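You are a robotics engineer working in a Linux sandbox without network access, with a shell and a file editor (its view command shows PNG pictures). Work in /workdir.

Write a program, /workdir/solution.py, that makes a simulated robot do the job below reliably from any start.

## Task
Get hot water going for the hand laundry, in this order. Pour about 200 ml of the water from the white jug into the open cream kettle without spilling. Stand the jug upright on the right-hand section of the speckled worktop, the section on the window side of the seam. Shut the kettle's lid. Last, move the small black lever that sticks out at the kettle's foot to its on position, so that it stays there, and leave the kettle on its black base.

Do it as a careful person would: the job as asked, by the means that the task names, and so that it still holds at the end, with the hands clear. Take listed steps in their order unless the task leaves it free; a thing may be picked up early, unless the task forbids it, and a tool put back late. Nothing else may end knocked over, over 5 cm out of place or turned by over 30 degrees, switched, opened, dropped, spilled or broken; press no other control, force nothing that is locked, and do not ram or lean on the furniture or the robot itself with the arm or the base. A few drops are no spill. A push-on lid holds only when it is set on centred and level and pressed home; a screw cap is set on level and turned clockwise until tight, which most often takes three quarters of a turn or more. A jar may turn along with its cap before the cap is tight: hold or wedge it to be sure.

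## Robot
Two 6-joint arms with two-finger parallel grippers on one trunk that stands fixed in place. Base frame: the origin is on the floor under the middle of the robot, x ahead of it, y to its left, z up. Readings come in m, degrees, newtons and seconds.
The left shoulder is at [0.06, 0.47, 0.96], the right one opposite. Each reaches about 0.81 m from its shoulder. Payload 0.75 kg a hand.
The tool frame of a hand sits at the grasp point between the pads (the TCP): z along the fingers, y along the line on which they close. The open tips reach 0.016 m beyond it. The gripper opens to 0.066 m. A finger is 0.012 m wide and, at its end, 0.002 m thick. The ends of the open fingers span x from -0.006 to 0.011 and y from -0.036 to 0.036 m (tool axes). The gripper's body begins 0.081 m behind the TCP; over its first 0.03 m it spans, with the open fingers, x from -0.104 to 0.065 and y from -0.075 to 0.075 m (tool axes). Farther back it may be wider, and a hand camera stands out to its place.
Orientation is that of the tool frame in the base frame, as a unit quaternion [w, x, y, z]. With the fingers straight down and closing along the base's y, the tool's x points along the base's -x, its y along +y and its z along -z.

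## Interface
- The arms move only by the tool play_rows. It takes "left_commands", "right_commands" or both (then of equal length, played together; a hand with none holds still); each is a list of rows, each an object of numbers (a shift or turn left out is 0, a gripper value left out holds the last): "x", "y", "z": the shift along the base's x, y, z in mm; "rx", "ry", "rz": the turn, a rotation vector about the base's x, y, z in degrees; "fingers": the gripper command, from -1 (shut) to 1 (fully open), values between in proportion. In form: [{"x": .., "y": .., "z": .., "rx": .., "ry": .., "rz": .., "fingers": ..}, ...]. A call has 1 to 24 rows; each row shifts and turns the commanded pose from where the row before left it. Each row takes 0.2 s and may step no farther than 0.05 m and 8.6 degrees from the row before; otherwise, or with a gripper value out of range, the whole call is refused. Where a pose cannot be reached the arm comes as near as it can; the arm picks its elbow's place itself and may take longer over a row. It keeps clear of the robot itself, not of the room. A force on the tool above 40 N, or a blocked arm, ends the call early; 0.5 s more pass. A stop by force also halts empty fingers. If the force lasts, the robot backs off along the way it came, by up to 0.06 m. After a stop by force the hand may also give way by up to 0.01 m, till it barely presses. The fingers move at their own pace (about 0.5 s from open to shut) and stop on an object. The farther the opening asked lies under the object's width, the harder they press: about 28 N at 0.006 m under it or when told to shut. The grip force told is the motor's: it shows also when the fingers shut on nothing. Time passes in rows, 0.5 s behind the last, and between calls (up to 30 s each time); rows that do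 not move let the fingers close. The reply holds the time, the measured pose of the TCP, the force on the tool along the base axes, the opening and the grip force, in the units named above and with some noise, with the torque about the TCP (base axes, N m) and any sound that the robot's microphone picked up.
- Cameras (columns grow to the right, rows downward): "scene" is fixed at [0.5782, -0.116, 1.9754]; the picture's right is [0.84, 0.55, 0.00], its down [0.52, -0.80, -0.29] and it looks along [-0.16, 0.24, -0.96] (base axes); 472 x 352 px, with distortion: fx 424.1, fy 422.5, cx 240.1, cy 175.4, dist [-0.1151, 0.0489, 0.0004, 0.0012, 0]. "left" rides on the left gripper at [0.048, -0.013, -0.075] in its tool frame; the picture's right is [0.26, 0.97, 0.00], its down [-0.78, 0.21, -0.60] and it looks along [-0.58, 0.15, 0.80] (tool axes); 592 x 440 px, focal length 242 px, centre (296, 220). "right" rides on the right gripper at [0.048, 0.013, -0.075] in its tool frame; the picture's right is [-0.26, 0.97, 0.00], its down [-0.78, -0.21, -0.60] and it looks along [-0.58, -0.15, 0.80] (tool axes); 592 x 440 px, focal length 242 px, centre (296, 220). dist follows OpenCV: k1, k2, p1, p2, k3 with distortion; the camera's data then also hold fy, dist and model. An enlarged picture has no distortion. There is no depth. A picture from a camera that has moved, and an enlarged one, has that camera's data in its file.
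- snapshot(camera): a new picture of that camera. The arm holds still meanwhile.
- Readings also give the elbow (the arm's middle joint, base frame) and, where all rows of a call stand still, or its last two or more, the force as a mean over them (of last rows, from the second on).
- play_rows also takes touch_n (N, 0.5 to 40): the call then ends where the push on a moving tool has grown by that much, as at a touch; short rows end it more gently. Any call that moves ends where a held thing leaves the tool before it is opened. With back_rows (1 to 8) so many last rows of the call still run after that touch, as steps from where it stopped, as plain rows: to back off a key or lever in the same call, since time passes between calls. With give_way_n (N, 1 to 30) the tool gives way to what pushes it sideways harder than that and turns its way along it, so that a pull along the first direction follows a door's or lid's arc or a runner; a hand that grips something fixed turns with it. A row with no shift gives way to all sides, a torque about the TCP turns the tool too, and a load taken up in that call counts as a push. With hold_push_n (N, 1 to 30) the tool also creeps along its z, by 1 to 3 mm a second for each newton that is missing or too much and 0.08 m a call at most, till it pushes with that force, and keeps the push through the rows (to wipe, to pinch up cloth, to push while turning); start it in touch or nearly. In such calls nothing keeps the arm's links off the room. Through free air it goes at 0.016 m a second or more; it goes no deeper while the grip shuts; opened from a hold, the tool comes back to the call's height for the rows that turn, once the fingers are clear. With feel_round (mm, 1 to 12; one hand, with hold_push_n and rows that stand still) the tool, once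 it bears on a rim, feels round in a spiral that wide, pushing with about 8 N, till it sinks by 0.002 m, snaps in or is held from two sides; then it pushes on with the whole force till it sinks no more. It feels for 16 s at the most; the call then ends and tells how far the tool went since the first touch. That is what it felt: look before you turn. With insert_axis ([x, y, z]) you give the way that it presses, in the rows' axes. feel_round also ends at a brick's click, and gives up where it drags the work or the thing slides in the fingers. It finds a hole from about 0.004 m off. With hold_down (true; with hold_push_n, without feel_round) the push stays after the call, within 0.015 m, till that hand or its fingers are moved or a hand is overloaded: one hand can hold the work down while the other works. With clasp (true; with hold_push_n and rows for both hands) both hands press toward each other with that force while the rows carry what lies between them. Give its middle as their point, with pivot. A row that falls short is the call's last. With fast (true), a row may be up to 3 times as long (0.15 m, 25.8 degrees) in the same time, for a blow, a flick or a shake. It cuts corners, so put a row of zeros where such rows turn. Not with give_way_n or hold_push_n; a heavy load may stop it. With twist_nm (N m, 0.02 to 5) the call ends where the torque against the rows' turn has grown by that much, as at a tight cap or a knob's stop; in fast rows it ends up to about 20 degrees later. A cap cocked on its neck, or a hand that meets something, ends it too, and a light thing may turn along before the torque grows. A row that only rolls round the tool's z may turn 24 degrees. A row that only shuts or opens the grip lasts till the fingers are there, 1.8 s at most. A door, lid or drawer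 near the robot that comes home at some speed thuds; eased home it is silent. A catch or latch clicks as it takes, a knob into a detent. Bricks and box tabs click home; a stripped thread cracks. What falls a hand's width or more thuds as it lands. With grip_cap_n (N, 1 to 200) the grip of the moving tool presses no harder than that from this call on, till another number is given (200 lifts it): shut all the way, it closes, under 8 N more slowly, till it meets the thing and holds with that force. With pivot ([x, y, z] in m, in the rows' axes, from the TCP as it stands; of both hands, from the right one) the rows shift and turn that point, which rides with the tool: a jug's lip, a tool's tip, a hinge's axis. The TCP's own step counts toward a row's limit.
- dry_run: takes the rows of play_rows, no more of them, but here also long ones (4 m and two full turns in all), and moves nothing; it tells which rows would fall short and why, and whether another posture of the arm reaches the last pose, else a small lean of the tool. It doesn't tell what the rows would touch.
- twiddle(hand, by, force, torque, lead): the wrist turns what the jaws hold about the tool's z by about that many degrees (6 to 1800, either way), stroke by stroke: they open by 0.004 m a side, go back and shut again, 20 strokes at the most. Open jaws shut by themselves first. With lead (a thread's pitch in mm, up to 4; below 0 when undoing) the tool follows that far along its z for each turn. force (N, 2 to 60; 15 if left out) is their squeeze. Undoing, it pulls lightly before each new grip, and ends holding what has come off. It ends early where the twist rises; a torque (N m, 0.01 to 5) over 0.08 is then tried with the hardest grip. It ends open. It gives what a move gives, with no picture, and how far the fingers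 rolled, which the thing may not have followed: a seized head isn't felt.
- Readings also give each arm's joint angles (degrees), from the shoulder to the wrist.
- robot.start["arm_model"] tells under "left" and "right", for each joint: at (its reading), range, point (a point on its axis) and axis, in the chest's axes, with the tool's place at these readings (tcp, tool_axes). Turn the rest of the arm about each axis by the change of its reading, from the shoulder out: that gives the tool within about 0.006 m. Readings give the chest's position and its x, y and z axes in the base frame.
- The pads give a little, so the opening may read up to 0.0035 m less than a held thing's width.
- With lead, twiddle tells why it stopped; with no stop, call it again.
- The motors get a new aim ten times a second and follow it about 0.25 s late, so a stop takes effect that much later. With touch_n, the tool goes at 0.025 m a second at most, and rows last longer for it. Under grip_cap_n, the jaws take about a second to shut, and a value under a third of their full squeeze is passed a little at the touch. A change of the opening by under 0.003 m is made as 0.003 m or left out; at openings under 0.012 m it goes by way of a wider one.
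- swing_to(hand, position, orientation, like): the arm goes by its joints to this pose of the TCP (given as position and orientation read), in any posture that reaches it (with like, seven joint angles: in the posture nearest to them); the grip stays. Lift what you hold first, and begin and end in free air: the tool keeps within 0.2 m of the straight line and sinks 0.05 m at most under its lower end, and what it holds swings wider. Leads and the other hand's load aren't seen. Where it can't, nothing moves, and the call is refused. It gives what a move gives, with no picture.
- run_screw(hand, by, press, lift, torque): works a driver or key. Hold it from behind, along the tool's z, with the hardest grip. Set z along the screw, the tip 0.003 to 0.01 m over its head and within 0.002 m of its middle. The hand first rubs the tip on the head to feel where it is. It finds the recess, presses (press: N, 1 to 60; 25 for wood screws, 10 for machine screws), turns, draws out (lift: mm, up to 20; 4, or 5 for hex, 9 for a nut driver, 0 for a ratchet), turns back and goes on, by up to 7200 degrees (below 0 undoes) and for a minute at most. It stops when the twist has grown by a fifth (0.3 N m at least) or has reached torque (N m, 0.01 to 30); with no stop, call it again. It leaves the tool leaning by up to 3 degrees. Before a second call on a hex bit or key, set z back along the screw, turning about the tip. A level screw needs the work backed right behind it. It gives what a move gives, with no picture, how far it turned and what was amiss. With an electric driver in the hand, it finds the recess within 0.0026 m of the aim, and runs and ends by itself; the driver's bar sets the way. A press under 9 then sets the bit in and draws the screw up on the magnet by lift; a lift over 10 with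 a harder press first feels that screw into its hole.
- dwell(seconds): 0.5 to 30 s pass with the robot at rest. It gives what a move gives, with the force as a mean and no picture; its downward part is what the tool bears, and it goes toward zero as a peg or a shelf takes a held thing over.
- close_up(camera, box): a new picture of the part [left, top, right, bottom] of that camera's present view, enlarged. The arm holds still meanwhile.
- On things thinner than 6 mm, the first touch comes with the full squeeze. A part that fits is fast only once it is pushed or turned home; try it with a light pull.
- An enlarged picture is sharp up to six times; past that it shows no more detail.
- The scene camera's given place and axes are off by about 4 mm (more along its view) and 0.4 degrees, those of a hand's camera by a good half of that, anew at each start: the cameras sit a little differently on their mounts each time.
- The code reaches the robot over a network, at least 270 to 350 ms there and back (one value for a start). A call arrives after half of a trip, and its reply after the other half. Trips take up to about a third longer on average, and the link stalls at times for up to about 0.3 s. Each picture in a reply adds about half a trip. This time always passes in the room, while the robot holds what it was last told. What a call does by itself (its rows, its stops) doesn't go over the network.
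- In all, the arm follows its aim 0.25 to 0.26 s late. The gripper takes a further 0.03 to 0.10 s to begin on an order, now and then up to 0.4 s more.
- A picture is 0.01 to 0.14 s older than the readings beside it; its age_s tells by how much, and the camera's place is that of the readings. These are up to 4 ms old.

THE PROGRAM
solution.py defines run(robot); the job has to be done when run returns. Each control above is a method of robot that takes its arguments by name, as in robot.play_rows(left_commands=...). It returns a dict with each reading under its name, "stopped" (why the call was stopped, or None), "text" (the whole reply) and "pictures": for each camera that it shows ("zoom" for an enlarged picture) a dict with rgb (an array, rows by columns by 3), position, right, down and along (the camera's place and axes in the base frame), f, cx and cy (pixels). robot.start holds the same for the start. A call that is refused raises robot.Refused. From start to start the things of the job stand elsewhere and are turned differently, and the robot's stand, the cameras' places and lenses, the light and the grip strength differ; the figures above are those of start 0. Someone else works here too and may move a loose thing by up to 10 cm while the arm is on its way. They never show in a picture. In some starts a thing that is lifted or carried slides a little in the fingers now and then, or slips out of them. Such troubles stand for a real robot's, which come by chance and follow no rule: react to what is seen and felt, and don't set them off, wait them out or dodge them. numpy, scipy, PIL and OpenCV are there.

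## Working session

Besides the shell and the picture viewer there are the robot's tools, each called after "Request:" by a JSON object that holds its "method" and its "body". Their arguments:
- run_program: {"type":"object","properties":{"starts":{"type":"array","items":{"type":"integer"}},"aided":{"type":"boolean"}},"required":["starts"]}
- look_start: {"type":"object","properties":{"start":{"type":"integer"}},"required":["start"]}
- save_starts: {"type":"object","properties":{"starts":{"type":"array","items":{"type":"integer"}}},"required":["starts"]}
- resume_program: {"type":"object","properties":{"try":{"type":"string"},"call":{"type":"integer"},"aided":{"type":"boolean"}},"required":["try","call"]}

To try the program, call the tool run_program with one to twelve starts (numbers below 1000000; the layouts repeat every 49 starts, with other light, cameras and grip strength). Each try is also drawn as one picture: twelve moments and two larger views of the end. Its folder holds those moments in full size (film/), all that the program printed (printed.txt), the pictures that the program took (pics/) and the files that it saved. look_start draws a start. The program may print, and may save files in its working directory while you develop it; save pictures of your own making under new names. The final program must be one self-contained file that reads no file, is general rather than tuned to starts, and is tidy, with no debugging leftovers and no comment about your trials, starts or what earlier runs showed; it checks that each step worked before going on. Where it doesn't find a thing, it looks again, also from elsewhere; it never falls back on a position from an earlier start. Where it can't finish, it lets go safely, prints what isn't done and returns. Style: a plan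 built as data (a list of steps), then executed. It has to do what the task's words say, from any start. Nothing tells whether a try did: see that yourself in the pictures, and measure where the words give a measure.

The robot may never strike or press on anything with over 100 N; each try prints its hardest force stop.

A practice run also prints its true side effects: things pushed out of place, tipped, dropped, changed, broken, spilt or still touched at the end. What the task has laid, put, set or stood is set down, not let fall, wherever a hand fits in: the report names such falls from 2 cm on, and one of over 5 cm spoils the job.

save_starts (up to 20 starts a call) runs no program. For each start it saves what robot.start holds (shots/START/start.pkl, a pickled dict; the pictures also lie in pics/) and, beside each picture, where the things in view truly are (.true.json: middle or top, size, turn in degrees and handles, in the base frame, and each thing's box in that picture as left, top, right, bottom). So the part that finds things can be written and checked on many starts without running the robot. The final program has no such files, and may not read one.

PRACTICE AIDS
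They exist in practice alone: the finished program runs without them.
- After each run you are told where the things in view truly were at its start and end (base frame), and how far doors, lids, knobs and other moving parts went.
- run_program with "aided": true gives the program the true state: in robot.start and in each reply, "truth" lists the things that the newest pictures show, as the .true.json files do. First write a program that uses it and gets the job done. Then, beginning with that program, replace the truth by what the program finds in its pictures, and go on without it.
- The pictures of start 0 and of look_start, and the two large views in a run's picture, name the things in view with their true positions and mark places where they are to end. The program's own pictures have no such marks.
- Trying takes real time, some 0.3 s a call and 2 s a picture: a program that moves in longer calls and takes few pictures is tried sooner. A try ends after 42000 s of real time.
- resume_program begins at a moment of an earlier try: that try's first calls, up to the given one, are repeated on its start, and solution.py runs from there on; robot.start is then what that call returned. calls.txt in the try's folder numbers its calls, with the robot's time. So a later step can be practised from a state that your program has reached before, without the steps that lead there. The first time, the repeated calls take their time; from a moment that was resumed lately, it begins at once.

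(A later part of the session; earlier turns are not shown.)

```bash
cd /workdir && wc -l src/*.py dev/*.py && cat src/a_geom.py src/b_shapes.py
```

```text
   63 src/a_geom.py
  102 src/b_shapes.py
  233 src/c_vision.py
  113 src/d_arm.py
   74 src/e_measure.py
  461 src/f_job.py
   46 src/g_plan.py
   16 dev/collect.py
   90 dev/log.py
    2 dev/tail.py
 1200 total
from collections import Counter, namedtuple
from itertools import product

import cv2
import numpy as np
from scipy.spatial.transform import Rotation

inv, norm = np.linalg.inv, np.linalg.norm
UP = np.array([0.0, 0.0, 1.0])
WORKTOP = 0.77


# ---------------------------------------------------------------- poses (4 x 4, metres and degrees)

def shift(x=0.0, y=0.0, z=0.0):
    pose = np.eye(4)
    pose[:3, 3] = x, y, z
    return pose


def turn(x=0.0, y=0.0, z=0.0):
    """The turn by a rotation vector."""
    pose = np.eye(4)
    pose[:3, :3] = cv2.Rodrigues(np.radians([x, y, z]).astype(float))[0]
    return pose


def aim(azimuth, pitch, roll=0.0):
    """A tool whose fingers point along azimuth and down by pitch; at roll 0 they close level."""
    return turn(z=azimuth) @ turn(y=90 + pitch) @ turn(z=roll)


def apply(pose, points):
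    return np.asarray(points, float) @ pose[:3, :3].T + pose[:3, 3]


def wrap(angle):
    return (angle + 180.0) % 360.0 - 180.0


def heading(vector):
    return float(np.degrees(np.arctan2(vector[1], vector[0])))


def lean(pose):
    return float(np.degrees(np.arccos(np.clip(pose[2, 2], -1, 1))))


def difference(start, end):
    """The shift and the rotation vector, in base axes, that lead from start to end."""
    spin = Rotation.from_matrix(end[:3, :3] @ start[:3, :3].T).as_rotvec(degrees=True)
    return np.r_[end[:3, 3] - start[:3, 3], spin]


def moved(pose, step):
    """The pose shifted, and turned about its own origin, by a step as difference() gives it."""
    result = turn(*step[3:]) @ pose
    result[:3, 3] = pose[:3, 3] + step[:3]
    return result


def levelled(pose):
    return shift(*pose[:3, 3]) @ turn(z=heading(pose[:3, 0]))


# ---------------------------------------------------------------- shapes of the things
# Each has its origin on the worktop under the body's axis and its x axis toward the handle.

DARK, PALE = "dark", "pale"
ROUND = np.radians(np.arange(0, 360, 5.0))


def ring(radius, z, x=0.0):
    return np.c_[x + radius * np.cos(ROUND), radius * np.sin(ROUND), np.full(len(ROUND), z)]


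def ball(x, z, radius):
    k = np.arange(80) + 0.5
    height, spin = 1 - k / 40, k * 2.39996
    wide = np.sqrt(1 - height ** 2)
    return np.array([x, 0, z]) + radius * np.c_[wide * np.cos(spin), wide * np.sin(spin), height]


def tube(line, radius):
    return [np.vstack([ball(*a, radius), ball(*b, radius)]) for a, b in zip(line, line[1:])]


def block(xs, ys, zs):
    return np.array([[x, y, z] for x in xs for y in ys for z in zs])


def about(x, z, angle):
    """The turn about a level hinge that crosses the x axis."""
    return shift(x, 0, z) @ turn(y=angle) @ shift(-x, 0, -z)


FINGER = np.vstack([block((-0.006, 0.010), (-0.001, 0.004), (0.017,)),
                    block((-0.018, 0.014), (-0.001, 0.030), (-0.025,)),
                    block((-0.030, 0.022), (0.002, 0.050), (-0.035, -0.07))])

JUG_HEIGHT, JUG_RADIUS, JUG_LIP = 0.145, 0.0588, (-0.070, 0.0, 0.145)
JUG_FLOOR, JUG_FLOOR_RADIUS, JUG_FLARE, JUG_POURING_RADIUS = 0.0035, 0.0478, 0.066, 0.058
SPOUT = np.cos(np.minimum(np.abs(ROUND - np.pi) / np.radians(32), 1) * np.pi / 2) ** 2
JUG_RIM = ring(JUG_RADIUS + 0.0111 * SPOUT, 0.1445)
JUG_BODY = np.vstack([ring(0.0505, 0.0008), ring(0.0601, 0.143)])
JUG_HANDLE = tube([(0.064, 0.1307), (0.0816, 0.1307), (0.0902, 0.1271), (0.0938, 0.1185),
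                   (0.0903, 0.0489), (0.0867, 0.0403), (0.0781, 0.0367), (0.057, 0.0367)], 0.0054)


def jug_shape(eye):
    """The jug as seen from eye: its convex pieces from back to front, and the bright line of its rim."""
    handle = [("handle", PALE, piece) for piece in JUG_HANDLE]
    spout = np.vstack([JUG_RIM[SPOUT > 0], ring(0.055, 0.095)[SPOUT > 0]])
    trunk = [("body", None, spout), ("body", PALE, JUG_BODY)]
    mouth = [("mouth", None, JUG_RIM * [1.05, 1.05, 1])] if eye[2] > JUG_HEIGHT + 0.01 else []
    pieces = handle + trunk + mouth if eye[0] < 0.05 else trunk + handle + mouth
    return pieces, JUG_RIM if mouth else None


def round_jug_shape(eye):
    """What the jug shows whichever way it is turned."""
    return [("body", PALE, JUG_BODY), ("mouth", None, ring(0.062, 0.1445))], ring(JUG_RADIUS, 0.1445)


KETTLE_HEIGHT, LID_HINGE, LID_OPEN = 0.212, (0.061, 0.215), 82.0
LEVER_SIDE, LEVER_HINGE, LEVER_ON = -60.0, (0.0726, 0.038), 14.0
KETTLE_BASE = np.vstack([ring(0.090, 0.0), ring(0.0895, 0.0248)])
KETTLE_MOUTH = ring(0.0593, KETTLE_HEIGHT)
KETTLE_BODY = np.vstack([ring(0.0796, 0.0334), KETTLE_MOUTH])
KETTLE_SPOUT = np.array([[x, side * y, KETTLE_HEIGHT] for side in (-1, 1)
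                         for x, y in ((-0.0434, 0.0323), (-0.0765, 0.0112), (-0.0805, 0.001))])
KETTLE_HANDLE = tube([(0.066, 0.1974), (0.0978, 0.1974), (0.1155, 0.19), (0.1229, 0.1723),
                      (0.1265, 0.085), (0.1191, 0.0673), (0.1014, 0.0599), (0.08, 0.0599)], 0.0112)
LID = np.maximum(np.vstack([ring(0.0579, 0.2118, -0.0011), ring(0.0579, 0.2185, -0.0011),
                            ring(0.03, 0.225, -0.0011)]), [-0.0457, -1, -1])
KNOB = np.vstack([ring(0.0116, 0.2367, -0.0145), ring(0.0116, 0.2407, -0.0145), ring(0.008, 0.2437, -0.0145)])
STEM = block((0.078, 0.098), (-0.004, 0.004), (0.035, 0.040))
PADDLE = block((0.0974, 0.1267), (-0.0128, 0.0128), (0.0365, 0.0395))
GAUGE = np.array([apply(turn(z=side), [radius, 0, z]) for side in (-113, -103, -93)
                  for radius, z in ((0.0778, 0.051), (0.0654, 0.161))])


def kettle_shape(lid=LID_OPEN, lever=0.0):
    """The kettle's shape with its lid and its lever at these angles."""
    sides = [("handle", DARK, piece) for piece in KETTLE_HANDLE]
    sides += [("lever", DARK, apply(turn(z=LEVER_SIDE) @ about(*LEVER_HINGE, lever), piece)) for piece in (STEM, PADDLE)]
    top = [("lid", DARK, apply(about(*LID_HINGE, lid), piece)) for piece in (LID, KNOB)]

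    def shape(eye):
        near = [piece for piece in sides if piece[2].mean(0)[:2] @ eye[:2] > 0]
        far = [piece for piece in sides if piece[2].mean(0)[:2] @ eye[:2] <= 0]
        body = [("body", PALE, KETTLE_BODY)]
        if apply(turn(z=103), eye)[0] > 0.065 + 0.2 * norm(eye):
            body.append(("gauge", DARK, GAUGE))
        if eye[2] > KETTLE_HEIGHT:
            body += [("mouth", DARK, KETTLE_MOUTH), ("mouth", DARK, KETTLE_SPOUT)] + near + top
        else:
            body = top + body + near
        return [("base", DARK, KETTLE_BASE)] + far + body, None

    return shape


JUG_BULK = np.vstack([JUG_BODY, JUG_RIM] + JUG_HANDLE)
KETTLE_BULK = np.vstack([points for _, _, points in kettle_shape()(UP)[0]])
```

```bash
cd /workdir && cat src/c_vision.py src/d_arm.py
```

```text
# ---------------------------------------------------------------- fitting a shape to the edges in a picture

BRIGHTER_OUTSIDE, DARKER_OUTSIDE, EITHER, RIDGE = range(4)


class View:
    """A picture with its camera. screens: convex sets of points that hide what lies behind them."""

    def __init__(self, picture, screens=()):
        self.rgb = np.ascontiguousarray(picture["rgb"])
        self.eye = np.array(picture["position"], float)
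        self.axes = np.array([picture["right"], picture["down"], picture["along"]], float)
        self.focal = np.array([picture["f"], picture.get("fy", picture["f"])], float)
        self.centre = np.array([picture["cx"], picture["cy"]], float) - 0.5
        self.dist = picture.get("dist")
        self.size = np.array(self.rgb.shape[1::-1])
        self.light = np.log(self.rgb.astype(np.float32).mean(2) + 12)
        self.maps = {}
        self.free = np.ones(self.light.shape, np.uint8)
        for points in screens:
            self.paint(self.free, points, 0)

    def project(self, points):
        local = (np.asarray(points, float) - self.eye) @ self.axes.T
        flat = local[..., :2] / np.maximum(local[..., 2:], 1e-3)
        if self.dist is not None:
            r2 = np.minimum((flat ** 2).sum(-1, keepdims=True), 1.0)
            flat = flat * (1 + self.dist[0] * r2 + self.dist[1] * r2 ** 2)
        return flat * self.focal + self.centre

    def ray(self, pixel):
        direction = np.r_[(np.asarray(pixel) - self.centre) / self.focal, 1] @ self.axes
        return direction / norm(direction)

    def paint(self, image, points, value):
        """Fills the outline of a convex set of points; gives the numbers of the points on that outline."""
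        pixels = np.clip(self.project(points), -2e4, 2e4)
        hull = cv2.convexHull(pixels.astype(np.float32), returnPoints=False)[:, 0]
        cv2.fillConvexPoly(image, (pixels[hull] * 4).round().astype(np.int32), value, shift=2)
        return hull

    def holds(self, pixels, margin=0):
        u, v = np.moveaxis(np.clip(pixels, 0, self.size - 1).astype(int), -1, 0)
        return np.all((pixels >= margin) & (pixels < self.size - 1 - margin), axis=-1) & (self.free[v, u] > 0)

    def scale(self, point):
        """Pixels per metre at a point."""
        return self.focal[0] / max((point - self.eye) @ self.axes[2], 0.02)

    def edge_maps(self, shrink):
        """For each kind of edge and each of 16 directions, how much each pixel looks like it."""
        if shrink not in self.maps:
            small, free = (cv2.resize(image, None, fx=1 / shrink, fy=1 / shrink, interpolation=cv2.INTER_AREA)
                           for image in (self.light, self.free))
            small = cv2.GaussianBlur(small, (0, 0), 0.7)
            gx, gy = (cv2.Sobel(small, -1, dx, 1 - dx) / 8 for dx in (1, 0))
            xx, xy, yy = (cv2.Sobel(small, -1, dx, 2 - dx) / 4 for dx in (2, 1, 0))
            pale = np.clip((small - np.percentile(small, 85) + 1.0) / 0.4, 0, 1)
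            maps = np.zeros((4, 16) + small.shape, np.float32)
            for k in range(16):
                c, s = np.cos(k * np.pi / 8), np.sin(k * np.pi / 8)
                across, along = c * gx + s * gy, np.abs(c * gy - s * gx)
                crest = -(c * c * xx + 2 * c * s * xy + s * s * yy) - np.abs(s * s * xx - 2 * c * s * xy + c * c * yy)
                kinds = [(across - along, 0.08, 1), (-across - along, 0.08, 1),
                         (np.abs(across) - along, 0.015, np.roll(pale, (round(2 * s), round(2 * c)), (0, 1))),
                         (crest, 0.012, pale * np.roll(pale, (round(2 * s), round(2 * c)), (0, 1)))]
                for kind, (value, half, weight) in enumerate(kinds):
                    value = np.maximum(value, 0)
                    value = value / (value + half) * weight * free
                    maps[kind, k] = cv2.GaussianBlur(cv2.dilate(value, np.ones((2, 2))), (0, 0), 0.6)
            self.maps[shrink] = maps
        return self.maps[shrink]


def read(image, pixels):
    pixels = np.asarray(pixels, np.float32)
    return cv2.remap(image, pixels[..., 0], pixels[..., 1], cv2.INTER_LINEAR, borderMode=cv2.BORDER_REPLICATE)


def outline(view, shape, pose, spacing):
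    """The edges that a shape shows: their points (in its frame), normals in the picture, kinds and parts."""
    eye = apply(inv(pose), view.eye)
    pieces, ridge = shape(eye)
    labels = np.zeros(view.size[::-1], np.uint8)
    loops = [points[view.paint(labels, apply(pose, points), number)]
             for number, (_, _, points) in enumerate(pieces, 1)]
    parts = np.array(["room"] + [piece[0] for piece in pieces])
    dark = np.array([False] + [piece[1] == DARK for piece in pieces])
    found = []
    for number, loop in enumerate(loops + ([] if ridge is None else [ridge]), 1):
        loop = np.vstack([loop, loop[:1]])
        run = np.r_[0, np.cumsum(norm(np.diff(loop, axis=0), axis=1))]
        marks = np.arange(spacing / 2, run[-1], spacing)
        before, points, after = (np.stack([np.interp(marks + d, run, c, period=run[-1]) for c in loop.T], 1)
                                 for d in (-0.001, 0, 0.001))
        pixels = view.project(apply(pose, points))
        along = view.project(apply(pose, after)) - view.project(apply(pose, before))
        normals = np.c_[along[:, 1], -along[:, 0]] / (norm(along, axis=1, keepdims=True) + 1e-9)
        keep = view.holds(pixels, 4)
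        points, pixels, normals = points[keep], pixels[keep], normals[keep]
        inside, outside = (labels[tuple((pixels + d * normals).round().astype(int).T[::-1])] for d in (-2, 2))
        if number > len(pieces):
            keep, kinds, part = np.ones(len(points), bool), np.full(len(points), RIDGE), "rim"
        else:
            keep = (inside == number) & (outside < number) & (parts[outside] != parts[number])
            keep &= ~(dark[number] & dark[outside]) & (pieces[number - 1][1] is not None)
            kinds = np.where(dark[number], BRIGHTER_OUTSIDE, np.where(dark[outside], DARKER_OUTSIDE, EITHER))
            part = parts[number]
        found.append((points[keep], normals[keep], kinds[keep], np.full(keep.sum(), part)))
    return [np.concatenate(column) for column in zip(*found)]


def sweep(view, shape, pose, reach, grain):
    """Slides the shape's outline over the picture; gives the best score and the pose that goes with it."""
    points, normals, kinds, _ = outline(view, shape, pose, 4 * grain)
    if len(points) < 20:
        return 0.0, pose
    middle = apply(pose, points.mean(0))
    scale = view.scale(middle)
    shrink = max(1.0, 2 ** (round(2 * np.log2(scale * grain)) / 2))
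    maps = view.edge_maps(shrink)
    n = int(reach * scale / shrink) + 1
    total = np.zeros((2 * n + 1, 2 * n + 1), np.float32)
    cells = ((view.project(apply(pose, points)) + 0.5) / shrink).astype(int)
    directions = np.round(np.arctan2(normals[:, 1], normals[:, 0]) * 8 / np.pi).astype(int) % 16
    for (u, v), kind, k in zip(cells, kinds, directions):
        patch = maps[kind, k, max(v - n, 0):v + n + 1, max(u - n, 0):u + n + 1]
        top, left = max(n - v, 0), max(n - u, 0)
        total[top:top + patch.shape[0], left:left + patch.shape[1]] += patch
    v, u = np.unravel_index(total.argmax(), total.shape)
    slide = np.array([u - n, v - n]) * shrink / scale @ view.axes[:2]
    return float(total.max()) / max(len(points), 0.1 / grain), shift(*slide) @ pose


def nearest_edges(view, pixels, normals, kinds, width, ridge_px):
    """Along each normal, the offset of the likeliest edge within width, and how clear that edge is."""
    step = max(0.5, width / 12)
    offsets = np.arange(-20, 21) * step
    tangents = normals[:, ::-1] * [-1, 1]

    def profile(extra):
        line = pixels[:, None] + (offsets + extra[:, None])[..., None] * normals[:, None]
        return sum(read(view.light, line + k * tangents[:, None]) for k in (-3, -1.5, 0, 1.5, 3)) / 5

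    gap = np.where(kinds == RIDGE, np.maximum(ridge_px, 1.3), max(1.0, step))
    before, middle, after = profile(-gap), profile(0 * gap), profile(gap)
    rise = after - before
    crest = middle - (before + after) / 2 - 0.25 * np.abs(rise)
    value = np.choose(kinds[:, None], [rise / 0.2, -rise / 0.2, np.abs(rise) / 0.08, crest / 0.04])
    value = np.maximum(value, 0)
    peak = (value >= np.roll(value, 1, 1)) & (value > np.roll(value, -1, 1)) & (np.abs(offsets) <= width)
    clear = peak * value / (value + 1)
    best = np.clip((clear * np.exp(-0.5 * (offsets / (0.7 * width)) ** 2)).argmax(1), 1, len(offsets) - 2)
    rows = np.arange(len(best))
    low, top, high = (value[rows, best + k] for k in (-1, 0, 1))
    between = np.clip(0.5 * (high - low) / np.maximum(2 * top - low - high, 1e-6), -0.5, 0.5)
    return offsets[best] + between * step, clear[rows, best]


def fit(views, shape, pose, spread, prior=None, widths=(0.008, 0.005, 0.003, 0.002, 0.0015, 0.0015)):
    """Draws a pose onto the edges in the views. spread: how far it may lie from prior (m, degrees).
    Gives the pose and, for each part, the share of its outline that met a clear edge."""
    prior = pose if prior is None else prior
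    nudges = np.diag([1e-4] * 3 + [0.05] * 3)
    for width in widths:
        slopes, offsets, weights, names, noise = [], [], [], [], []
        for view in views:
            points, normals, kinds, parts = outline(view, shape, pose, 0.003)
            if len(points) == 0:
                continue
            world = apply(pose, points)
            pixels = view.project(world)
            scales = view.focal[0] / np.maximum((world - view.eye) @ view.axes[2], 0.02)
            scale = np.median(scales)
            offset, clear = nearest_edges(view, pixels, normals, kinds, max(2.0, width * scale), 0.002 * scales)
            slopes.append(np.stack([((view.project(apply(moved(pose, d), points)) - pixels) * normals).sum(1) / d.sum()
                                    for d in nudges], 1))
            offsets.append(offset), weights.append(clear), names.append(parts)
            noise.append(np.full(len(offset), max(0.6, 0.25 * width * scale)))
        if not slopes:
            return pose, {"all": 0.0}
        slopes, offsets, weights, names, noise = map(np.concatenate, (slopes, offsets, weights, names, noise))
        step, stiffness = np.zeros(6), 1 / np.square(spread)
        for _ in range(6):
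            miss = (offsets - slopes @ step) / noise
            weight = 0.2 * weights ** 2 / noise ** 2 / (1 + (miss / 1.5) ** 2) ** 2
            step = np.linalg.solve(slopes.T * weight @ slopes + np.diag(stiffness),
                                   slopes.T * weight @ offsets + stiffness * difference(pose, prior))
        pose = moved(pose, step)
    met = (np.abs(miss) < 2) & (weights > 0.4)
    return pose, {"all": float(met.sum() / max(len(met), 120)), **{str(n): float(met[names == n].mean()) for n in np.unique(names)}}


def stood(view, pose, level):
    """The pose slid along the line of sight until it stands at this level."""
    sight = pose[:3, 3] + 0.1 * UP - view.eye
    return shift(*(sight * (level - pose[2, 3]) / min(sight[2], -0.02))) @ pose


def scan(view, shape, yaws, grain):
    """The likeliest places of a shape anywhere on the worktop, best first."""
    found = []
    for x, y, yaw in product(np.arange(0.25, 0.71, 0.11), np.arange(-0.33, 0.56, 0.11), yaws):
        pose = shift(x, y, WORKTOP) @ turn(z=yaw)
        if view.holds(view.project(pose[:3, 3] + 0.1 * UP), -40):
            score, pose = sweep(view, shape, pose, 0.06, grain)
            found.append((score, stood(view, pose, WORKTOP)))
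    places = []
    for _, pose in sorted(found, key=lambda entry: -entry[0]):
        if all(norm(pose[:2, 3] - other[:2, 3]) > 0.05 for other in places):
            places.append(pose)
    return places[:6]


def match(view, shape, guess, reach, turns, spread, depths=(0.0,)):
    """The best fit of a shape within reach of a guess, starting from these turns and depths."""
    sight = guess[:3, 3] + 0.1 * UP - view.eye
    grain = 0.002 if len(depths) == 1 else 0.003
    swept = [sweep(view, shape, shift(*depth * sight / norm(sight)) @ guess @ turn(z=yaw), reach, grain)
             for yaw, depth in product(turns, depths)]
    swept.sort(key=lambda entry: -entry[0])

    def refine(pose, **options):
        return fit([view], shape, pose, spread, shift(*guess[:3, 3] - pose[:3, 3]) @ pose, **options)

    def best(results):
        return max(results, key=lambda result: result[1]["all"])

    first = best(refine(pose) for _, pose in swept[:3])
    turned = best(refine(first[0] @ turn(z=yaw), widths=(0.002,)) for yaw in (-16, -12, -8, -4, 4, 8, 12, 16))
    return best([first, refine(turned[0], widths=(0.003, 0.002, 0.0015, 0.0015))])


# ---------------------------------------------------------------- the arms

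class Trouble(Exception):
    """A step did not work."""


UPPER_ARM, FOREARM, HAND = 0.3059, 0.300, 0.200
FULL_OPENING = 0.066


def between(start, end, count):
    return [moved(start, difference(start, end) * (k + 1) / count) for k in range(count)]


class Arm:
    """One arm. Its joints are soft, so it keeps the commanded pose apart from the pose that it reads."""

    def __init__(self, robot, side):
        self.robot, self.side = robot, side
        self.shoulder = np.array([0.06, 0.47 if side == "left" else -0.47, 0.96])
        self.rest = shift(0.30, self.shoulder[1], 1.16) @ aim(0, 90)
        self.note(robot.start)
        self.command = self.pose
        self.clicks = 0

    def note(self, reply):
        w, x, y, z = reply[self.side + "_orientation"]
        self.pose = shift(*reply[self.side + "_position"])
        self.pose[:3, :3] = Rotation.from_quat([x, y, z, w]).as_matrix()
        self.opening = reply[self.side + "_grip_width"]
        self.force = np.array(reply[self.side + "_ft_force"], float)

    def fingers(self):
        return [apply(self.pose, (FINGER + [0, self.opening / 2, 0]) * [1, side, 1]) for side in (-1, 1)]

    def joints(self, pose):
        """Swing, the slopes of upper arm and forearm from the vertical, the three wrist angles; and the span."""
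        line = pose[:3, 3] - HAND * pose[:3, 2] - self.shoulder
        span = norm(line)
        corners = [(a * a + span * span - b * b) / (2 * a * span) for a, b in ((UPPER_ARM, FOREARM), (FOREARM, UPPER_ARM))]
        slope, rise, fall = np.degrees(np.arccos(np.clip([line[2] / span] + corners, -1, 1)))
        wrist = (turn(z=heading(line)) @ turn(y=slope + fall)).T @ pose
        return np.array([heading(line), slope - rise, slope + fall,
                         heading(wrist[:3, 2]), lean(wrist), heading([-wrist[2, 0], wrist[2, 1]])]), span

    def place(self, joints):
        swing, upper, fore, twist, bend, roll = joints
        return (shift(*self.shoulder) @ turn(z=swing) @ turn(y=upper) @ shift(z=UPPER_ARM) @ turn(y=fore - upper)
                @ shift(z=FOREARM) @ turn(z=twist) @ turn(y=bend) @ turn(z=roll) @ shift(z=HAND))

    def ease(self, pose):
        """Below 0 where the arm cannot take the pose; 1 where it is far from all its limits."""
        (_, upper, _, twist, bend, roll), span = self.joints(pose)
        return min(1.0, (0.596 - span) / 0.05, (span - 0.18) / 0.05, (78 - upper) / 10, (bend - 18) / 20,
                   (120 - bend) / 15, (165 - abs(twist)) / 20, (165 - abs(roll)) / 20)

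    def tucked(self, pose):
        """The resting posture, swung round toward a pose."""
        return self.place(np.r_[self.joints(pose)[0][0], self.joints(self.rest)[0][1:]])

    def by_joints(self, start, end):
        first, last = self.joints(start)[0], self.joints(end)[0]
        return [self.place(q) for q in np.linspace(first, last, int(np.abs(last - first).max() / 5) + 2)[1:]]

    def send(self, rows, **options):
        """Plays rows. Gives the reply, with "short" set where they were cut short."""
        reply = self.robot.play_rows(**{self.side + "_commands": rows}, **options)
        self.note(reply)
        self.clicks += "click" in reply["text"]
        reply["short"] = bool(reply["stopped"]) or "out of reach" in reply["text"]
        if reply["short"]:
            self.command = self.pose
        return reply

    def follow(self, poses, step=0.03, angle=7.0, opening=None, **options):
        """Commands a path, in rows no longer than step and angle. Gives the last reply."""
        path = [self.command]
        for pose in poses:
            change = difference(path[-1], pose)
            path += between(path[-1], pose, int(max(norm(change[:3]) / step, norm(change[3:]) / angle)) + 1)
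        rows = [dict(zip(("x", "y", "z", "rx", "ry", "rz"), (difference(a, b) * [1e3, 1e3, 1e3, 1, 1, 1]).tolist()))
                for a, b in zip(path, path[1:])]
        if opening is not None:
            rows[0]["fingers"] = 2 * opening / FULL_OPENING - 1
        self.command = path[-1]
        for first in range(0, len(rows), 24):
            reply = self.send(rows[first:first + 24], **options)
            if reply["short"]:
                break
        return reply

    def move(self, poses, **options):
        reply = self.follow(poses, **options)
        if reply["short"]:
            raise Trouble(f"the {self.side} arm was stopped ({reply['stopped'] or 'out of reach'})")
        return reply

    def shove(self, goal):
        """The command that brings the hand to goal if it lags as it does now."""
        return moved(goal, np.clip(difference(self.pose, self.command), *np.outer((-1, 1), [0.035] * 3 + [7] * 3)))

    def settle(self, goal, tries=3, within=0.002):
        """Leads the command until the pose read is the goal."""
        for _ in range(tries):
            miss = difference(self.pose, goal)
            if norm(miss[:3]) < within and norm(miss[3:]) < 400 * within:
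                break
            self.move([self.shove(goal)], step=0.012, angle=3)

    def grip(self, opening):
        self.send([{"fingers": 2 * opening / FULL_OPENING - 1}])
```

```bash
cd /workdir && cat src/e_measure.py src/g_plan.py dev/log.py
```

```text
# ---------------------------------------------------------------- water and worktop

def water_level(view, jug):
    """The height at which the far wall inside the jug turns darker and greener, or None."""
    eye = apply(inv(jug), view.eye)
    heights = np.arange(0.0, 0.1, 0.00025)
    wall = np.stack([ring(JUG_FLOOR_RADIUS + JUG_FLARE * h, h) for h in heights])
    wall = wall[:, np.cos(ROUND - np.radians(heading(eye))) < -0.6]
    at_rim = wall + (eye - wall) * (JUG_HEIGHT - wall[..., 2:]) / (eye[2] - wall[..., 2:])
    pixels = view.project(apply(jug, wall))
    seen = (norm(at_rim[..., :2], axis=-1) < 0.054) & view.holds(pixels)
    colour = np.log(read(cv2.GaussianBlur(view.rgb.astype(np.float32), (0, 0), 1.0), pixels) + 12)
    signal = colour.mean(-1) + 2 * (colour[..., 0] - colour[..., 1])
    rise = np.tanh(cv2.Sobel(cv2.GaussianBlur(signal, (1, 0), 0, sigmaY=2.5), -1, 0, 1) / 0.3)
    score = (rise * seen).sum(1) / np.maximum(seen.sum(1), 8)
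    return float(heights[score.argmax()]) if score.max() > 0.25 else None


def volume(level):
    """The millilitres in the jug at a level."""
    low, high = (JUG_FLOOR_RADIUS + JUG_FLARE * h for h in (JUG_FLOOR, level))
    return 1e6 * np.pi * (level - JUG_FLOOR) * (low * low + low * high + high * high) / 3


def tilt_that_leaves(millilitres):
    """The tilt at which the jug keeps this much water below its lip."""
    x, z = np.meshgrid(np.arange(-0.06, 0.06, 0.0005), np.arange(JUG_FLOOR, JUG_HEIGHT, 0.0005))
    cells = 0.5 * np.sqrt(np.maximum((JUG_FLOOR_RADIUS + JUG_FLARE * z) ** 2 - x ** 2, 0))
    wet_until = np.degrees(np.arctan2(JUG_HEIGHT - z, x + JUG_POURING_RADIUS))
    tilts = np.arange(86, 20, -0.5)
    return float(np.interp(millilitres, [cells[wet_until > tilt].sum() for tilt in tilts], tilts))


def lamp_is_lit(view, kettle):
    """Whether the blue lamp on the lever shines."""
    region = np.zeros_like(view.free)
    view.paint(region, apply(kettle @ turn(z=LEVER_SIDE), block((0.09, 0.135), (-0.022, 0.022), (0.02, 0.045))), 1)
    red, _, blue = np.moveaxis(view.rgb.astype(int), -1, 0)
    return int(((region > 0) & (blue > red + 25) & (blue > 110)).sum()) >= 4


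class Worktop:
    """The worktop's front edge, its seam, and what lies about on it, from one picture."""
    XS, YS = np.arange(0.12, 0.70, 0.002), np.arange(-0.40, 0.45, 0.002)

    def __init__(self, view, things):
        self.grid = np.stack(np.meshgrid(self.XS, self.YS, [WORKTOP], indexing="ij"), -1)[:, :, 0]
        pixels = view.project(self.grid)
        clear = view.free.copy()
        for points in things:
            view.paint(clear, points, 0)
        seen = view.holds(pixels) & (read(clear, pixels) > 0)
        colour = np.log(read(view.rgb, pixels).astype(np.float32) + 12)
        light = colour.mean(-1)
        bare = light > np.percentile(light[seen], 80) - 0.7
        greenness = colour[..., 1] - colour[..., 0]
        bare &= np.abs(greenness - np.median(greenness[seen & bare])) < 0.15
        self.cluttered = seen & ~bare
        edges = (np.roll(bare & seen, -3, 0) & np.roll(self.cluttered, 3, 0)).sum(1)[3:-3]
        front = 3 + int(cv2.blur(edges.astype(np.float32), (1, 5)).argmax())
        sides = np.minimum(np.roll(light, 4, 1), np.roll(light, -4, 1))
        line = (sides - light > 0.08) & seen & np.roll(bare, 4, 1) & np.roll(bare, -4, 1)
        votes = cv2.dilate(line[front:front + 120].astype(np.uint8), np.ones((1, 3))).sum(0)
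        self.front, self.seam = self.XS[front] + 0.01, self.YS[votes.argmax()]
        self.found = edges.max() > 100 and votes.max() > 35

    def clutter(self, place, radius):
        return float(self.cluttered[norm(self.grid[..., :2] - place, axis=-1) < radius].mean())

    def bears(self, place, margin):
        """Whether a place is on the right-hand section, this far from the seam and the front edge."""
        return place[0] > self.front + margin and place[1] < self.seam - margin


# ---------------------------------------------------------------- the plan

Step = namedtuple("Step", "name act needed back_to", defaults=(None, None))
FIND_KETTLE, FIND_JUG = "find the kettle", "find the jug"
TRIES = 4

PLAN = [
    Step(FIND_KETTLE, Job.find_kettle),
    Step(FIND_JUG, Job.find_jug),
    Step("choose a clear place on the right-hand section", Job.choose_spot, lambda job: job.spot is None),
    Step("bring the jug's handle round to the left hand", Job.present_jug, Job.jug_is_needed, FIND_JUG),
    Step("read the water level in the jug", Job.read_level, Job.short_of_water, FIND_JUG),
    Step("take the jug by its handle", Job.take_jug, Job.short_of_water, FIND_JUG),
    Step("pour about 200 ml into the kettle", Job.pour, Job.short_of_water, FIND_KETTLE),
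    Step("stand the jug on the right-hand section", Job.stand_jug, lambda job: job.holder is not None, FIND_JUG),
    Step("check the amount poured", Job.check_amount, Job.short_of_water, FIND_JUG),
    Step("shut the lid", Job.shut_lid),
    Step("switch the kettle on", Job.switch_on),
    Step("take the hands away", Job.withdraw),
]


def run(robot):
    job = Job(robot)
    names = [step.name for step in PLAN]
    failures, at = Counter(), 0
    while at < len(PLAN):
        step = PLAN[at]
        try:
            if step.needed is None or step.needed(job):
                step.act(job)
            at += 1
        except (Trouble, robot.Refused) as trouble:
            print(f"Could not {step.name}: {trouble}")
            failures[step.name] += 1
            try:
                job.recover()
            except (Trouble, robot.Refused) as more:
                print(f"Could not get clear: {more}")
            if failures[step.name] >= TRIES:
                print("Not done: " + "; ".join(names[at:]))
                return
            at = names.index(step.back_to or step.name)
    print(f"Done: {job.first_ml - job.now_ml:.0f} ml poured, jug stood down, lid shut, kettle on.")

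import pickle, traceback
np.set_printoptions(suppress=True, linewidth=200)
D = dict(n=0, truth={}, fits=[], calls=[], job=None)
LINES = []
def say(*a):
    LINES.append(str(D['n']) + ' ' + ' '.join(str(x) for x in a))
def dd(A, B): return (difference(A, B) * [1e3, 1e3, 1e3, 1, 1, 1]).round(1)
class Spy:
    def __init__(s, r):
        s._r = r; s.start = dict(r.start); s.Refused = r.Refused
        if not s.start.get('pictures') or len(s.start['pictures']) < 3:
            s.start['pictures'] = {c: r.snapshot(camera=c)['pictures'][c] for c in ('scene', 'left', 'right')}
        if 'left_position' not in s.start: s.start.update({k: v for k, v in r.dwell(seconds=0.5).items() if k != 'pictures'})
        D['truth'].update({t['name']: t for t in s.start.get('truth', [])})
    def __getattr__(s, name):
        def f(**k):
            r = getattr(s._r, name)(**k); D['n'] += 1
            D['truth'].update({t['name']: t for t in r.get('truth', [])})
            if 'left_position' in r:
                ex = [l for l in r['text'].split('\n') if not l.startswith(('left_', 'right_', 'chest', 'time', 'left joints', 'right joints', 'truth'))]
                ex = [e[:220] for e in ex if e.strip() and 'mean' not in e]
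                if ex or r['stopped']: say('   TEXT', r['stopped'], ex)
                D['calls'].append((D['n'], name, k, {a: b for a, b in r.items() if a != 'pictures'}))
            return r
        return f
def jug_truth():
    j = D['truth'].get('white jug')
    return j and shift(*j['centre']) @ turn(z=j['yaw']) @ turn(y=-j['tilt']) @ shift(-.0205, 0, -.0725)
_View_init = View.__init__
def _vi(s, picture, screens=()):
    _View_init(s, picture, screens); s.src = (picture, screens); s.n = D['n']
View.__init__ = _vi
_match = match
def match(view, shape, guess, *a, **k):
    P, S = _match(view, shape, guess, *a, **k)
    import sys
    caller = sys._getframe(1).f_code.co_name
    if caller not in ('search', '<listcomp>'):
        isjug = shape is jug_shape
        j = D['truth'].get('white jug')
        D['fits'].append(dict(n=view.n, src=view.src, jug=isjug, guess=guess, args=a, pose=P, shares=S, truth=j, angles=getattr(shape,'angles',())))
        say('  match', 'jug' if isjug else 'kettle', sys._getframe(2).f_code.co_name, dd(guess, P), ' '.join(f'{k} {v:.2f}' for k, v in S.items()))
    return P, S
_ks = kettle_shape
def kettle_shape(*a):
    f = _ks(*a); f.angles = a; return f
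_wl = water_level
def water_level(v, j):
    h = _wl(v, j); say('  level', h and round(h * 1e3, 1), h and round(volume(h))); return h
def spy(cls, name, after):
    old = getattr(cls, name)
    def new(s, *a, **k):
        r = old(s, *a, **k); after(s, r, *a); return r
    new.__name__ = name
    setattr(cls, name, new)
def tj():
    j = D['truth'].get('white jug'); return j and (j['centre'], j['yaw'], j['tilt'], j['foot_top_z'])
def peek(job):
    if job.robot.start.get('truth'): job.view('scene')
    return tj()
def st(a): return f"{a.side[0]} p {(a.pose[:3,3]*1e3).round(0)} lag {dd(a.command, a.pose)} F {a.force.round(0)} w {a.opening}"
spy(Job, 'search', lambda s, r, *a: say('found', a[0], r[:3, 3].round(3), round(heading(r[:3, 0])), 'true', jug_truth() is not None and a[0] == 'jug' and dd(jug_truth(), r)))
spy(Job, 'best_stroke', lambda s, r: say('stroke', r[0].side, 'side', round(heading(r[1][:3, 3])), 'pitch', round(lean(r[1]) - 90), 'angle', round(r[2])))
spy(Job, 'seize', lambda s, r, arm, seen: say('seized', st(arm), peek(s)))
spy(Job, 'let_go', lambda s, r: say('let go', peek(s)))
def wj(s, r):
    J = s.left.pose @ inv(s.hold); c = apply(J, [.0205, 0, .0725])
    say('watch', r, 'est', c.round(3), round(heading(J[:3, 0])), round(lean(J), 1), 'true', tj(), st(s.left))
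spy(Job, 'watch_jug', wj)
_send = Arm.send
def send(s, rows, **k):
    import sys
    r = _send(s, rows, **k); f = sys._getframe(1); names = []
    while f and len(names) < 5: names.append(f.f_code.co_name); f = f.f_back
    say('      .', [n for n in names if n not in ('follow', 'move', 'new', 'run')][:2], len(rows), st(s)); return r
Arm.send = send
_init = Job.__init__
def init(s, r): _init(s, r); D['job'] = s
Job.__init__ = init
_print = print
def print(*a): say('PRINT', *a); _print(*a)
_run = run
def run(robot):
    try: _run(Spy(robot))
    except Exception as e:
        say(traceback.format_exc()); _print('EXC', repr(e))
    j = D['job']; _print('ml', j.first_ml and round(j.first_ml), j.now_ml and round(j.now_ml))
    open('dev.txt', 'w').write('\n'.join(LINES) + '\n')
    pickle.dump(dict(fits=D['fits'], calls=D['calls'], state={k: v for k, v in j.__dict__.items() if k in ('kettle', 'jug', 'spot', 'hold')}), open('log.pkl', 'wb'))
```

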